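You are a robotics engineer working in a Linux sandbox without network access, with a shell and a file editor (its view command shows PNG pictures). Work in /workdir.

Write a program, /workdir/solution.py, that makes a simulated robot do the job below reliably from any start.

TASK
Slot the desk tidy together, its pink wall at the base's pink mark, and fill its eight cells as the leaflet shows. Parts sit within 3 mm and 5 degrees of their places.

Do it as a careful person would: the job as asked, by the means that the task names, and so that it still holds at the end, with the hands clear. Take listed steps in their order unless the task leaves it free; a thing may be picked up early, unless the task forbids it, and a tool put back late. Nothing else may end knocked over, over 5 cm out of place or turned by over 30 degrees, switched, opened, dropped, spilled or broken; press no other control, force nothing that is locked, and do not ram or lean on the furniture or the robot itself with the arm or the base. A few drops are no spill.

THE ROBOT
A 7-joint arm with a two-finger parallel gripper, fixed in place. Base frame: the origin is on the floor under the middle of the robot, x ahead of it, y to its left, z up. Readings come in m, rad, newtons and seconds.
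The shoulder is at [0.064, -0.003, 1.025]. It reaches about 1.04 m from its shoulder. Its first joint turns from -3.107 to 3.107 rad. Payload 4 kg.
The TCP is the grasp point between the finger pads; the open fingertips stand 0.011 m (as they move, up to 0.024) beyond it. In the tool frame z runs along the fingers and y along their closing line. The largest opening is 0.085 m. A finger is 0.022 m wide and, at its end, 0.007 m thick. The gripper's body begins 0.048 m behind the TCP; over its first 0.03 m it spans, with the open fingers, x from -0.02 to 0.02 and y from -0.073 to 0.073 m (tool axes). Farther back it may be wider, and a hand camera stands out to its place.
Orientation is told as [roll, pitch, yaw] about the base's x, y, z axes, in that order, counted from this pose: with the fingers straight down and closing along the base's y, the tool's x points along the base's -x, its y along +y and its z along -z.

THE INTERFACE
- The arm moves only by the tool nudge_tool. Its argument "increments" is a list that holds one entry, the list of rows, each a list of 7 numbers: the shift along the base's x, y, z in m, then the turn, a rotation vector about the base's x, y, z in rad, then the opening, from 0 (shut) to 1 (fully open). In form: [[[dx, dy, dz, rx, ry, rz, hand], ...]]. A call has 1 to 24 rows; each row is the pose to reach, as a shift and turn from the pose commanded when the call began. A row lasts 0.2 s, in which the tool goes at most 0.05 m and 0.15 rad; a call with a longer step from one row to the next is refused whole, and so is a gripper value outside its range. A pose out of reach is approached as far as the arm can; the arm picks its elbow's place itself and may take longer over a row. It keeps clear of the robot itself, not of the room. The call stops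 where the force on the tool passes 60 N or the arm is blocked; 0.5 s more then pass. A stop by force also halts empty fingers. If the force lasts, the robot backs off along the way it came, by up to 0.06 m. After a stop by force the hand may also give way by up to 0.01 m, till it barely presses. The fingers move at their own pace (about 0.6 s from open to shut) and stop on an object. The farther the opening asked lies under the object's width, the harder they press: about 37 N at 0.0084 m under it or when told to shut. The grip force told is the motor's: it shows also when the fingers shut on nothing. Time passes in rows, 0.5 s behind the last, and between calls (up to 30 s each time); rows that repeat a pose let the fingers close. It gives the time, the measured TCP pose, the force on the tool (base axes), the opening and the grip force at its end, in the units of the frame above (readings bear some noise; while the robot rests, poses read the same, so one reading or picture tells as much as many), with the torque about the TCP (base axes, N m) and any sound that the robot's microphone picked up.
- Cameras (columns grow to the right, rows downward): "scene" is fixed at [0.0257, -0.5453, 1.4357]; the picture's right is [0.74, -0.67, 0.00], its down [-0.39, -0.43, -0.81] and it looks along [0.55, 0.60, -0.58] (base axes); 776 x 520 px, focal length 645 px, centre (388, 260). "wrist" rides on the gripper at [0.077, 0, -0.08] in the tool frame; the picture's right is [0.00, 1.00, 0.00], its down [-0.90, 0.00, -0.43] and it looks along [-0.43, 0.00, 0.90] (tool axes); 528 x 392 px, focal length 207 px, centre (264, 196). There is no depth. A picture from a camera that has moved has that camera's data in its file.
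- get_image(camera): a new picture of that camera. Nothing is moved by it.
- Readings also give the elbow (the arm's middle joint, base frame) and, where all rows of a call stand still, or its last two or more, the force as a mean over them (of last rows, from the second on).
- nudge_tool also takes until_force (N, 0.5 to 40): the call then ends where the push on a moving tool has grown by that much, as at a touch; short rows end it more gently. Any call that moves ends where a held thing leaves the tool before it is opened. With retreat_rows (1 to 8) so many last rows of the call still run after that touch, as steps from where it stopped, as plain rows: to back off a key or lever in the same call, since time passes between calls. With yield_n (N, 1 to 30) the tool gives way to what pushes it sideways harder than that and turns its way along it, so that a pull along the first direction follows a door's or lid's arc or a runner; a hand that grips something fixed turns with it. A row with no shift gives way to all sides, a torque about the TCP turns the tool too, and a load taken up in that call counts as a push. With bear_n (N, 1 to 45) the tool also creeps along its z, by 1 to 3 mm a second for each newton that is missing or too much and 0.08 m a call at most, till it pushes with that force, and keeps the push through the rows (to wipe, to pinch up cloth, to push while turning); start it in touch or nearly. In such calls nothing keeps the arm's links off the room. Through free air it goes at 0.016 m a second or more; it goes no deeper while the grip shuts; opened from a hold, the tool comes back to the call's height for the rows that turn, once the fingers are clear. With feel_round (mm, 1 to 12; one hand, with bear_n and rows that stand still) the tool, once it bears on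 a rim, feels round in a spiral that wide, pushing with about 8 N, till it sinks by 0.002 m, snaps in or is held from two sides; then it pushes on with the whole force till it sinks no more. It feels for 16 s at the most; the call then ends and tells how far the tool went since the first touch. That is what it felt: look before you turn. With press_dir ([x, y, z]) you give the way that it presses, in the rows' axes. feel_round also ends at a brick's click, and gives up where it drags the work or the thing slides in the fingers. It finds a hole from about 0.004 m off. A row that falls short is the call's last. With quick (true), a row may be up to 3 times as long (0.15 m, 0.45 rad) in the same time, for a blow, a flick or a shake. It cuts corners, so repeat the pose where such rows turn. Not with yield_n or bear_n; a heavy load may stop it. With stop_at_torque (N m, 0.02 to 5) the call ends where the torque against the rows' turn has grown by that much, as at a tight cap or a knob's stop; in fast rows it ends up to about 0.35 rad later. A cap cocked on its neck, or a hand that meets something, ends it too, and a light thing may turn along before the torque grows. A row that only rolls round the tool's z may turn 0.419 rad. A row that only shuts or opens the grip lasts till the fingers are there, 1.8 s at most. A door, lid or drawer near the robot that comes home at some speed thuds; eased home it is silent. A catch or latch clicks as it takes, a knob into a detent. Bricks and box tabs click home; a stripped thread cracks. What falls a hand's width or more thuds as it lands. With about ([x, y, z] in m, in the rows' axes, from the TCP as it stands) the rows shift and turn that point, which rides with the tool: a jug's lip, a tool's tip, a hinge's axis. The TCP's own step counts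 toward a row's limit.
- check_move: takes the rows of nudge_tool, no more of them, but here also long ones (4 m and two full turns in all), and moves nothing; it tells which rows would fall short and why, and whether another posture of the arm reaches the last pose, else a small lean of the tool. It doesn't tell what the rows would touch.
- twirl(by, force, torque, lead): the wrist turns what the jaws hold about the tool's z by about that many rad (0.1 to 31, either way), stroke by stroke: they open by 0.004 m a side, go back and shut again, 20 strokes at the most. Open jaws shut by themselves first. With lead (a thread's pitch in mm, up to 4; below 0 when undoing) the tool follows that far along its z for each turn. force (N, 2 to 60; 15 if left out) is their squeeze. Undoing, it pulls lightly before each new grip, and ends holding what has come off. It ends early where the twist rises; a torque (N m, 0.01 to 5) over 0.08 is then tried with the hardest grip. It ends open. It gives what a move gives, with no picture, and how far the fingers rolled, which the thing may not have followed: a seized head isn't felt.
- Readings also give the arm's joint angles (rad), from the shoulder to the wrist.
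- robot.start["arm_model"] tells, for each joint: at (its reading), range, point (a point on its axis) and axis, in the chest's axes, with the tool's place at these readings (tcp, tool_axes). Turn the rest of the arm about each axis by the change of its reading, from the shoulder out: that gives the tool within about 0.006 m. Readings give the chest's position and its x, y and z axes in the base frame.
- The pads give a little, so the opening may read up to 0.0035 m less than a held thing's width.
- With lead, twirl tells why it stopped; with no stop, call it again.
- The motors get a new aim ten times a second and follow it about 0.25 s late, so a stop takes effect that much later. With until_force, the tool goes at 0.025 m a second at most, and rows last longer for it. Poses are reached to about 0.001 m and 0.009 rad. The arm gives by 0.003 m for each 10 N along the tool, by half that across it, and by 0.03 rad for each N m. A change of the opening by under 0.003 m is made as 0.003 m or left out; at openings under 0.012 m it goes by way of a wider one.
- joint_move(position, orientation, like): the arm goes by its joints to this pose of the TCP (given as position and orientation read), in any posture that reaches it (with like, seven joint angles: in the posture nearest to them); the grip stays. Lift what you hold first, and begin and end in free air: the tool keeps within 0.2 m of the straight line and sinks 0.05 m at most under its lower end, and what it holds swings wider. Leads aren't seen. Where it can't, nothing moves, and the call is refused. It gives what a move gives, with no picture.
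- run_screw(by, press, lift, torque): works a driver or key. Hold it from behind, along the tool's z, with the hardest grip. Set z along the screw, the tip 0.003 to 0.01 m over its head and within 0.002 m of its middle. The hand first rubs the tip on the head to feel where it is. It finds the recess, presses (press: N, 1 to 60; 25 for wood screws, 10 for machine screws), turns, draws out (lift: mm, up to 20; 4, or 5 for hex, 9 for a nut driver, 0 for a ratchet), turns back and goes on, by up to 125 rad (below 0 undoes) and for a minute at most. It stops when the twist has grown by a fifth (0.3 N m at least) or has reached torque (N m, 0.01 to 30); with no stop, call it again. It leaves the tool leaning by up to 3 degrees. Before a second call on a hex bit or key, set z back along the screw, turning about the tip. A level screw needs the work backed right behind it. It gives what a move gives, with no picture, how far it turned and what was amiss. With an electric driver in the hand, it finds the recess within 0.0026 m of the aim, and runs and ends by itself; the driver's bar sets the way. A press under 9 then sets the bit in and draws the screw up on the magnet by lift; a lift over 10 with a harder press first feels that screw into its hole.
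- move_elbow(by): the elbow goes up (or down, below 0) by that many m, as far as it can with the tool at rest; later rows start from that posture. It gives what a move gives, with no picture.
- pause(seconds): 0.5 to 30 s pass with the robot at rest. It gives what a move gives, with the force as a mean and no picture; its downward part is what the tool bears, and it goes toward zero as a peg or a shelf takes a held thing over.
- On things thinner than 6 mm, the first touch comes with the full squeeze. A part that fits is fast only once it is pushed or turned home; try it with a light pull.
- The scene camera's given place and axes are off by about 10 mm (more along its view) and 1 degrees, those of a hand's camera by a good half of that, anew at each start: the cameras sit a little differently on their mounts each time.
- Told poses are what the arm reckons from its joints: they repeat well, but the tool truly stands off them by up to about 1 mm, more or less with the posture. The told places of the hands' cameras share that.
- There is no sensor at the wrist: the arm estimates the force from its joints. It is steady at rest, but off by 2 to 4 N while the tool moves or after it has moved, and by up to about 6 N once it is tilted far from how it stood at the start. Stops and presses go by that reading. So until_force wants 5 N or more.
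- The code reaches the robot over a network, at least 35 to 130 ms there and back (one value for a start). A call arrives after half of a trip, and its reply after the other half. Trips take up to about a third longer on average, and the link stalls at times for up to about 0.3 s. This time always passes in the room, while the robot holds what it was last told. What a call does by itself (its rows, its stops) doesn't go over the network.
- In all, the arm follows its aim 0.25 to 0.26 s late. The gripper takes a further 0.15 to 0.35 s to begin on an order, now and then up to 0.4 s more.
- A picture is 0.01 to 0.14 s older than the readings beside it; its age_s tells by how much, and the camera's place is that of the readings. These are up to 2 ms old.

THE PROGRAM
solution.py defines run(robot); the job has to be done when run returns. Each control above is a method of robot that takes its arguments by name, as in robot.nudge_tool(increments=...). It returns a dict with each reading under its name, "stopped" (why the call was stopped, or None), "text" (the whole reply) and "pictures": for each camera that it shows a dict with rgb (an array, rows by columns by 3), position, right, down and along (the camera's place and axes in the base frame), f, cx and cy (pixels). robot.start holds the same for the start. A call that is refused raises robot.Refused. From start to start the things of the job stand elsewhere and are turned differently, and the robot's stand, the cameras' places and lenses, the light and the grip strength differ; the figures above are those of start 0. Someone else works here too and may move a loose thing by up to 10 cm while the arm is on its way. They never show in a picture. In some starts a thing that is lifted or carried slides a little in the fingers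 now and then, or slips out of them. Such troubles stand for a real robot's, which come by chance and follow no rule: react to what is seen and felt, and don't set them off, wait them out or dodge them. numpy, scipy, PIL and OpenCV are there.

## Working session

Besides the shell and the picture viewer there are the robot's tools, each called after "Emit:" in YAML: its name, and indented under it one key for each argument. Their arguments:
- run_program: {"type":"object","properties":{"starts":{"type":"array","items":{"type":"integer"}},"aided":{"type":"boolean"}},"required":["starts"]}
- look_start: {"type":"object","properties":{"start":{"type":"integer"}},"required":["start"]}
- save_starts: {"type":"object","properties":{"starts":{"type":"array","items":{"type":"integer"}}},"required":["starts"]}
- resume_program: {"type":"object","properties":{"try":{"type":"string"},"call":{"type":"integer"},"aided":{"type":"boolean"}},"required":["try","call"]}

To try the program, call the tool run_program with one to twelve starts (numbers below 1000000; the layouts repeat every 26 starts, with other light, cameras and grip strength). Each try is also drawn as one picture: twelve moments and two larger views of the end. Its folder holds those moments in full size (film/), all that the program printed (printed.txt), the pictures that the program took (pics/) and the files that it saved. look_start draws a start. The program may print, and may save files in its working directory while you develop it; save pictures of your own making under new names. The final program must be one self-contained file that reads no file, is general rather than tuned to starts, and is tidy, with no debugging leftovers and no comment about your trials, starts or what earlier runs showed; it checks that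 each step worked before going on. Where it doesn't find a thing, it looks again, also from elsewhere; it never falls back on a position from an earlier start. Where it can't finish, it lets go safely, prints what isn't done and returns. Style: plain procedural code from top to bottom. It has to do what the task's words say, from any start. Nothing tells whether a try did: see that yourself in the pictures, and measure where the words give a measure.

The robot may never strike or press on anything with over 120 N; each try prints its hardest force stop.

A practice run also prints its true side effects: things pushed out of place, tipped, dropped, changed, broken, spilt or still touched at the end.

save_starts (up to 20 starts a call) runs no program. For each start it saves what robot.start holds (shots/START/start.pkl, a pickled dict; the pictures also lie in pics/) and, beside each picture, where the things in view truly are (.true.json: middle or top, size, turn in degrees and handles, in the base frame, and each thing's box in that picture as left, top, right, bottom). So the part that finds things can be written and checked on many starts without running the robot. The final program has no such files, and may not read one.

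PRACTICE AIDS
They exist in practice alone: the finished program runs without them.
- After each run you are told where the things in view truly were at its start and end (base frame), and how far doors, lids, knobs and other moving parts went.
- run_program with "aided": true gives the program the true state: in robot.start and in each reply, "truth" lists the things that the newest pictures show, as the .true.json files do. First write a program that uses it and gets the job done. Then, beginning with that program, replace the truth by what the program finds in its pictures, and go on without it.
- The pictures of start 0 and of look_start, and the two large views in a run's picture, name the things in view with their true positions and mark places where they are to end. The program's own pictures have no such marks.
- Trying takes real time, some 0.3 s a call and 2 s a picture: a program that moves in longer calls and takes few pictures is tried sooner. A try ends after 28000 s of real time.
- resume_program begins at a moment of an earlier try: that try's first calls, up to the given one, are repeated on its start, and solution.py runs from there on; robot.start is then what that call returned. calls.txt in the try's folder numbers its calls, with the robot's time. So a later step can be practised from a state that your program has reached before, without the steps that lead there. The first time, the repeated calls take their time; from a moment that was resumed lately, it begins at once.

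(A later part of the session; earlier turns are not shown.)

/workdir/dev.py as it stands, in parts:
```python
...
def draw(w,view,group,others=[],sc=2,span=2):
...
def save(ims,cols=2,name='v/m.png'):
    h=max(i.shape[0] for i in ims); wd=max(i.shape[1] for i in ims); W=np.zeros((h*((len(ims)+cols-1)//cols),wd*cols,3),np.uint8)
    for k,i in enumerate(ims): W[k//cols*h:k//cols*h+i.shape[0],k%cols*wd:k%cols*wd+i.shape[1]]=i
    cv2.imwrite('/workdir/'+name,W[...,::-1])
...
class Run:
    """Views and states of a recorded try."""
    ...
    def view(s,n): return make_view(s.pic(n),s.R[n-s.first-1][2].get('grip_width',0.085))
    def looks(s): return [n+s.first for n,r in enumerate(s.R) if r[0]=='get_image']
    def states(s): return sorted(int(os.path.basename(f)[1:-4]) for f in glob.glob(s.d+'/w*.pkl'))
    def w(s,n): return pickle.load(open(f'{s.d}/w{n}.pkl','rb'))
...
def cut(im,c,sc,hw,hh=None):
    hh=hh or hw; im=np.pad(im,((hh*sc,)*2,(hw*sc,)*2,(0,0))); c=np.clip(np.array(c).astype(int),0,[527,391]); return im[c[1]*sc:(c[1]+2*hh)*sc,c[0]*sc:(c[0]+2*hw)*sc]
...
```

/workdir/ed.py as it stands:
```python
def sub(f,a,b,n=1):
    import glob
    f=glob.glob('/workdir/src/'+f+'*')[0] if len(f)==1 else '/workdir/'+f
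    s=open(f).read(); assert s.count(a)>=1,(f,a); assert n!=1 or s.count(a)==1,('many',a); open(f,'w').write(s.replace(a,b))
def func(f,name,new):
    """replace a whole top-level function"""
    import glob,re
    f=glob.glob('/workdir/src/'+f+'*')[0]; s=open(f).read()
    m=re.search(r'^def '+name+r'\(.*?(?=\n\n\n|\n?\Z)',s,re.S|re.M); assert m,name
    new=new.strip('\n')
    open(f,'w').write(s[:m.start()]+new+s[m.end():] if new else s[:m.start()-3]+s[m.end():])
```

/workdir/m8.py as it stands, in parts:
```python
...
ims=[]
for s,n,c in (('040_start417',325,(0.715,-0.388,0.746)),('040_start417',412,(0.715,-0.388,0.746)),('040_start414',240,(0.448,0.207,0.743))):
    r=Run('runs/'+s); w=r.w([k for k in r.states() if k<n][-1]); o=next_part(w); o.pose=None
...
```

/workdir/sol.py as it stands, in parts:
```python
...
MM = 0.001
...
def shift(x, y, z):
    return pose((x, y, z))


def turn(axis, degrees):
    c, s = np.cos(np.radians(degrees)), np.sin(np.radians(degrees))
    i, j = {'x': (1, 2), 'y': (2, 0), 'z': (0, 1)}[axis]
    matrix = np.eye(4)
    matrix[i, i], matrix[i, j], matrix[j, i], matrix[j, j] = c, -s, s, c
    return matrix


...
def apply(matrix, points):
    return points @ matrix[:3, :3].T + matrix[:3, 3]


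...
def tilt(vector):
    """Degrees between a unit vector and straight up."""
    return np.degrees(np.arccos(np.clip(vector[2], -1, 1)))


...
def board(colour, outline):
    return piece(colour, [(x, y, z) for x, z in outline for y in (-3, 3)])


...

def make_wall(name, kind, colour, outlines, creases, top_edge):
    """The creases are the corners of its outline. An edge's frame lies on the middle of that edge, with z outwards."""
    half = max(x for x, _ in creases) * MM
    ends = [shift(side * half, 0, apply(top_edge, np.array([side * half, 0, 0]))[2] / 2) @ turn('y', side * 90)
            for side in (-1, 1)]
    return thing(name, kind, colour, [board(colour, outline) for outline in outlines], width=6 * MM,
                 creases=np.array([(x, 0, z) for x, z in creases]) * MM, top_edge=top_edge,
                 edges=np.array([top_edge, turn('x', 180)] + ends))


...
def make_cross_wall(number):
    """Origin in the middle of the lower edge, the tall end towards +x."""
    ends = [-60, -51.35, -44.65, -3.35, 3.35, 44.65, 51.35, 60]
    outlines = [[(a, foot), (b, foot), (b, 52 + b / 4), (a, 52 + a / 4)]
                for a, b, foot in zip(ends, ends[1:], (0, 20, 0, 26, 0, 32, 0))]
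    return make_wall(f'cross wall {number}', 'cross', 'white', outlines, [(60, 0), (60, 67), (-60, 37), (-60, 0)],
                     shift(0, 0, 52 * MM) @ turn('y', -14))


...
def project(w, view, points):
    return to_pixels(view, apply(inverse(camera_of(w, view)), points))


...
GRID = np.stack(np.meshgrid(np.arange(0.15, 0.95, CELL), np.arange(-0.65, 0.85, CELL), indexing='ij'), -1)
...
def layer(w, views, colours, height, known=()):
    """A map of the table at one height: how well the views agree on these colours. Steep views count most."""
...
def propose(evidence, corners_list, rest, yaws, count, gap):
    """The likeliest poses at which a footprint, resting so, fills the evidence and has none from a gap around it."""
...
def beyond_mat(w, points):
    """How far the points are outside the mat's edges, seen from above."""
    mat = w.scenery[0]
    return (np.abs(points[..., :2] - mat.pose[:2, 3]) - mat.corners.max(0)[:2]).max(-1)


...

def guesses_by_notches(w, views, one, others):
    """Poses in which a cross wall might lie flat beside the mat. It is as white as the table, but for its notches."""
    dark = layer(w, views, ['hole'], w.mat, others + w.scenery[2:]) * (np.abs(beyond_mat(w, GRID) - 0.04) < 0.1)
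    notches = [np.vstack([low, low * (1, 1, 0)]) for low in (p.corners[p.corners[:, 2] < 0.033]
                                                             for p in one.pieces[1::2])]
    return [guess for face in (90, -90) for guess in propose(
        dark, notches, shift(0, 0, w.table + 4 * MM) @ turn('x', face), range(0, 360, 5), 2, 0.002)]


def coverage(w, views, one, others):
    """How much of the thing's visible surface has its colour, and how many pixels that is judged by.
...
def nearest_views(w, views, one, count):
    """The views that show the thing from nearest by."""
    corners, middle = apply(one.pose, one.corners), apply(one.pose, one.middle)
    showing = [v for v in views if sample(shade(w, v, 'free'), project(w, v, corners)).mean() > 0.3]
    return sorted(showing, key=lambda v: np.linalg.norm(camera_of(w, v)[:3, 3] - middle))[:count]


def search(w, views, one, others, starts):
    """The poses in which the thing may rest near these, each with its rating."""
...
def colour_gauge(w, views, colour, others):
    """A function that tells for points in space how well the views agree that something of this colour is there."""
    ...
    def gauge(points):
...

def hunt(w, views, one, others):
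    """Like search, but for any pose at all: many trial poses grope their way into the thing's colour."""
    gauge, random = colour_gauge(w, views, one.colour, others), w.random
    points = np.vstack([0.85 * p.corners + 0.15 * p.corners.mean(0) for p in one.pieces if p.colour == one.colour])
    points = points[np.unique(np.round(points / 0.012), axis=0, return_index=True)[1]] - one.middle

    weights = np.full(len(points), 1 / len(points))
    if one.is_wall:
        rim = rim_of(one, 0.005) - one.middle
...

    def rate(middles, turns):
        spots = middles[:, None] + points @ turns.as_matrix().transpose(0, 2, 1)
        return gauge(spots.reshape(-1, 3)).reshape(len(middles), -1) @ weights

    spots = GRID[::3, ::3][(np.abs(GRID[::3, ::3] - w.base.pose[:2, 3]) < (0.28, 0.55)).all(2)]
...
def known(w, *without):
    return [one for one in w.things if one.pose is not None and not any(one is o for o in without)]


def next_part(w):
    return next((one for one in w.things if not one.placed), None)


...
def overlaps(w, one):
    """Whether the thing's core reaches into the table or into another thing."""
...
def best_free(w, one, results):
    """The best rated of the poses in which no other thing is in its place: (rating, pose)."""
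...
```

View /workdir/v/m.png

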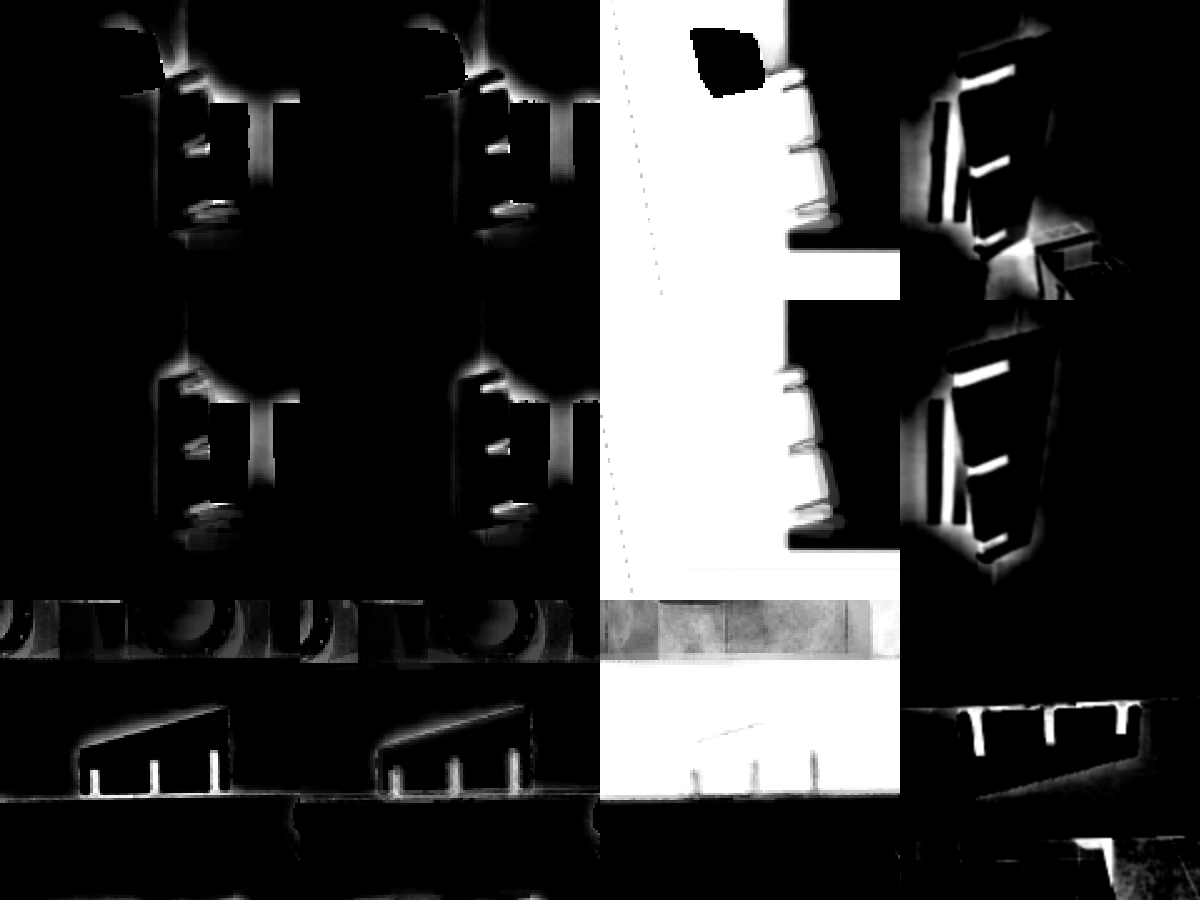

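```bash
cd /workdir && cat > e7.py <<'E'
from ed import *
sub('a',"""    return make_wall(f'cross wall {number}', 'cross', 'white', outlines, [(60, 0), (60, 67), (-60, 37), (-60, 0)],
                     shift(0, 0, 52 * MM) @ turn('y', -14))
""","""    notches = [[(a, 0), (b, 0), (b, foot), (a, foot)] for a, b, foot in zip(ends[1::2], ends[2::2], (20, 26, 32))]
    return make_wall(f'cross wall {number}', 'cross', 'white', outlines, [(60, 0), (60, 67), (-60, 37), (-60, 0)],
                     shift(0, 0, 52 * MM) @ turn('y', -14), notches=[board('hole', n).corners for n in notches])
""")
sub('a',"def make_wall(name, kind, colour, outlines, creases, top_edge):","def make_wall(name, kind, colour, outlines, creases, top_edge, **more):")
sub('a',"edges=np.array([top_edge, turn('x', 180)] + ends))","edges=np.array([top_edge, turn('x', 180)] + ends), **more)")
func('b','guesses_by_notches','''def guesses_by_notches(w, views, one, others):
    """Poses in which a cross wall might lie flat beside the mat. It is as white as the table, but for its notches."""
    dark = layer(w, views, ['hole'], w.mat, others) * (np.abs(beyond_mat(w, GRID) - 0.04) < 0.06)
    return [guess for face in (90, -90) for guess in propose(
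        dark, one.notches, shift(0, 0, w.table + 4 * MM) @ turn('x', face), range(0, 360, 5), 3, 0.002)]
''')
sub('b','''    def rate(middles, turns):
        spots = middles[:, None] + points @ turns.as_matrix().transpose(0, 2, 1)
        return gauge(spots.reshape(-1, 3)).reshape(len(middles), -1) @ weights
''','''    cues = [(gauge, points, weights)]
    if one.kind == 'cross':
        gaps = np.array([(n[:, 0].mean(), 0, z * n[:, 2].max()) for n in one.notches for z in (0.3, 0.55, 0.8)])
        gaps = np.vstack([gaps + (x, 0, 0) for x in (0, -0.008, 0.008)]) - one.middle
        cues.append((colour_gauge(w, views, 'hole', others), gaps, np.repeat((NK, -NK / 2, -NK / 2), 9) / 9))

    def rate(middles, turns):
        turned = turns.as_matrix().transpose(0, 2, 1)
        return sum(tell((middles[:, None] + spots @ turned).reshape(-1, 3)).reshape(len(middles), -1) @ shares
                   for tell, spots, shares in cues)
''')
sub('b',"def hunt(","NK = 0.6\n\n\ndef hunt(")
E
python e7.py; cat > m7.py <<'E'
from dev import *
ims=[]
for s,n,c in (('040_start417',325,(0.715,-0.388,0.746)),('040_start417',368,(0.715,-0.388,0.746)),('040_start417',412,(0.715,-0.388,0.746)),('040_start414',240,(0.448,0.207,0.743))):
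    r=Run('runs/'+s); w=r.w([k for k in r.states() if k<n][-1]); o=next_part(w); o.pose=None; o.notches=make_cross_wall(0).notches
    V=[r.view(k) for k in [x for x in r.looks() if x<=n][-4:]]; A=[]
    for sol.NK in (0,0.6,1.2,-1):
        R=hunt(w,V,o,known(w)) if sol.NK>=0 else search(w,V,o,known(w),guesses_by_notches(w,V,o,known(w))); A+=R
        for (q,p) in sorted(R,key=lambda x:-x[0])[:2]:
            o.pose=p; print(n,sol.NK,round(q,2),(apply(p,o.middle)-c)*1000,round(tilt(p[:3,2])),np.round(coverage(w,nearest_views(w,V,o,3),o,known(w,o)),2),overlaps(w,o))
        o.pose=None
    o.pose=best_free(w,o,A)[1]
    for v in V: ims.append(cut(draw(w,v,[o],known(w,o),sc=3),project(w,v,apply(o.pose,o.middle)),3,55,42))
save(ims,4)
E
python m7.py
```

```text
325 0 0.28 [-5.51 42.24  1.32] 30 [   0.86 4900.5 ] True
325 0 0.27 [-5.6  42.01  1.57] 31 [   0.86 4954.5 ] True
325 0.6 0.64 [-0.26 23.35  4.69] 117 [   0.89 4650.34] False
325 0.6 0.24 [-7.47 41.88 45.22] 14 [   0.81 3831.57] False
325 1.2 0.26 [-7.8  39.97 45.96] 18 [   0.82 4123.8 ] False
325 1.2 0.25 [-8.18 40.06 46.23] 18 [   0.81 4073.31] False
325 -1 0.67 [-0.17 23.29  4.33] 116 [   0.88 4649.92] False
325 -1 0.39 [-0.18 21.16  6.99] 106 [   0.87 4731.35] False
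368 0 0.24 [-4.99 41.74  4.26] 34 [   0.85 4212.  ] True
368 0 0.17 [-4.85 46.03 13.43] 166 [   0.73 3960.  ] False
368 0.6 0.58 [-0.36 23.57  5.11] 117 [   0.88 3844.11] False
368 0.6 0.33 [-0.74 20.27 17.12] 90 [   0.84 3892.08] False
368 1.2 0.58 [-0.36 23.57  5.13] 117 [   0.88 3834.96] False
368 1.2 0.31 [-2.56 37.28 12.14] 62 [   0.79 4660.53] False
368 -1 0.62 [-0.39 23.53  4.87] 116 [   0.88 3874.17] False
368 -1 0.39 [-0.21 21.61  6.58] 109 [   0.86 3882.22] False
412 0 0.25 [-5.35 42.62  2.66] 30 [   0.85 4261.5 ] True
412 0 0.24 [-4.02 29.17 35.8 ] 42 [   0.82 4388.79] False
412 0.6 0.66 [-0.42 23.31  4.83] 117 [   0.89 4046.92] False
412 0.6 0.34 [-3.53 36.94 11.61] 62 [   0.8  4879.66] False
412 1.2 0.66 [-0.42 23.32  4.84] 117 [   0.89 4055.14] False
412 1.2 0.28 [-2.74 42.85  3.34] 36 [   0.84 4299.75] True
412 -1 0.7 [-0.5  23.23  4.28] 116 [   0.88 4079.45] False
412 -1 0.39 [-0.53 21.22  7.42] 107 [   0.87 4116.55] False
240 0 0.34 [  27.23 -263.73   31.09] 23 [   0.86 1849.5 ] False
240 0 0.28 [  32.52 -217.25   17.98] 151 [   0.77 2310.77] False
240 0.6 0.32 [  26.32 -221.66   29.58] 23 [   0.84 1952.6 ] False
240 0.6 0.29 [  31.35 -171.81   17.74] 152 [   0.78 2567.13] False
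240 1.2 0.29 [  31.57 -180.     17.39] 152 [   0.79 2485.67] False
240 1.2 0.27 [  25.53 -195.22   32.05] 25 [   0.76 2475.6 ] False
240 -1 0.4 [0.3  0.89 0.94] 90 [  0.59 411.43] False
240 -1 0.25 [-0.61  1.26  1.43] 90 [  0.57 249.75] False
```

View /workdir/v/m.png

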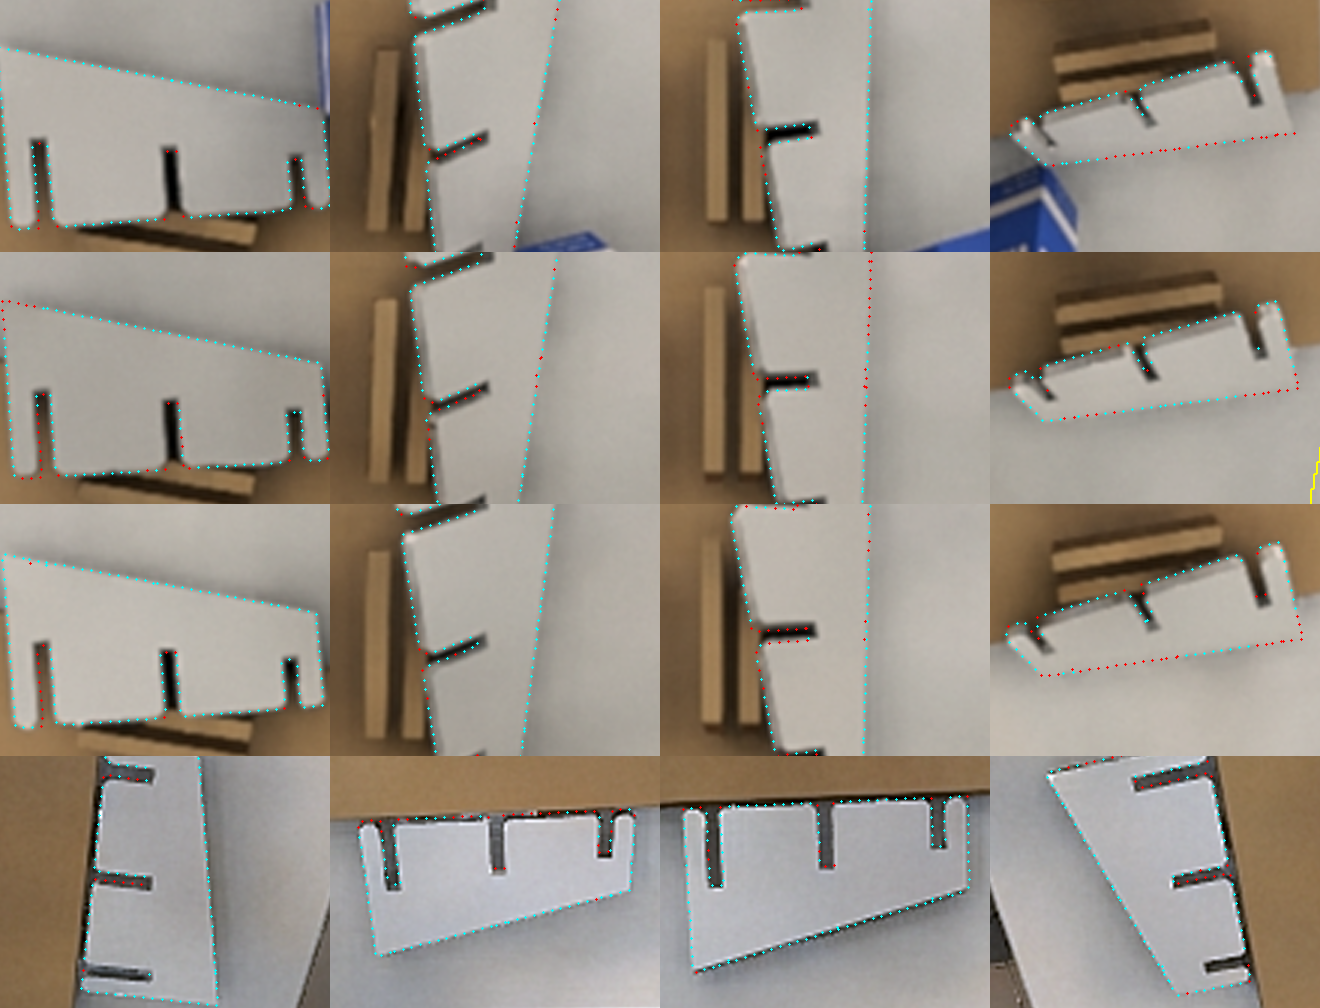

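```bash
cd /workdir && ls src runs | head -80 && wc -l src/*.py && cp -r src src_v7 && cat build.py ed.py
```

```text
runs:
003_start17
004_start0
005_start20
006_start0
007_start0
008_start20
009_start20
010_start21
011_start104
011_start105
011_start108
011_start109
011_start112
011_start114
011_start116
011_start117
012_start0
013_start0
014_start3
015_start3
016_start11
016_start2
016_start20
016_start3
017_start30
017_start31
017_start32
017_start33
017_start34
017_start35
017_start36
017_start37
017_start38
017_start39
018_start3
019_start3
020_start3
021_start0
021_start2
022_start0
022_start2
022_start4
022_start7
023_start0
023_start2
023_start33
023_start7
024_start40
024_start41
024_start42
025_start43
025_start44
025_start45
025_start46
026_start200
026_start201
026_start202
026_start203
026_start204
026_start205
026_start206
026_start207
026_start209
026_start213
026_start214
026_start216
027_start213
028_start216
029_start43
030_start46
031_start41
032_start41
033_start300
033_start301
033_start302
033_start303
033_start304
033_start305
033_start306
  257 src/a_shapes.py
  538 src/b_vision.py
  413 src/c_plan.py
  111 src/d_motion.py
  242 src/e_find.py
  323 src/f_steps.py
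 1884 total
import glob,sys,base64,os
src=''.join(open(f).read() for f in sorted(glob.glob('/workdir/src/*.py')))
open('/workdir/sol.py','w').write(src)
a=sys.argv[1:]
if a[:1]==['final']: open('/workdir/solution.py','w').write(src); sys.exit()
extra=''; res=None
for x in a:
    if x.endswith('.pkl'): res=(int(os.path.basename(x)[1:-4]),base64.b64encode(open(x,'rb').read()).decode())
    elif x.endswith('.py'): extra=open(x).read()
open('/workdir/solution.py','w').write(src+f'\n_EXTRA={extra!r}\n_RESUME={res!r}\n'+open('/workdir/tail.py').read())
def sub(f,a,b,n=1):
    import glob
    f=glob.glob('/workdir/src/'+f+'*')[0] if len(f)==1 else '/workdir/'+f
    s=open(f).read(); assert s.count(a)>=1,(f,a); assert n!=1 or s.count(a)==1,('many',a); open(f,'w').write(s.replace(a,b))
def func(f,name,new):
    """replace a whole top-level function"""
    import glob,re
    f=glob.glob('/workdir/src/'+f+'*')[0]; s=open(f).read()
    m=re.search(r'^def '+name+r'\(.*?(?=\n\n\n|\n?\Z)',s,re.S|re.M); assert m,name
    new=new.strip('\n')
    open(f,'w').write(s[:m.start()]+new+s[m.end():] if new else s[:m.start()-3]+s[m.end():])
```

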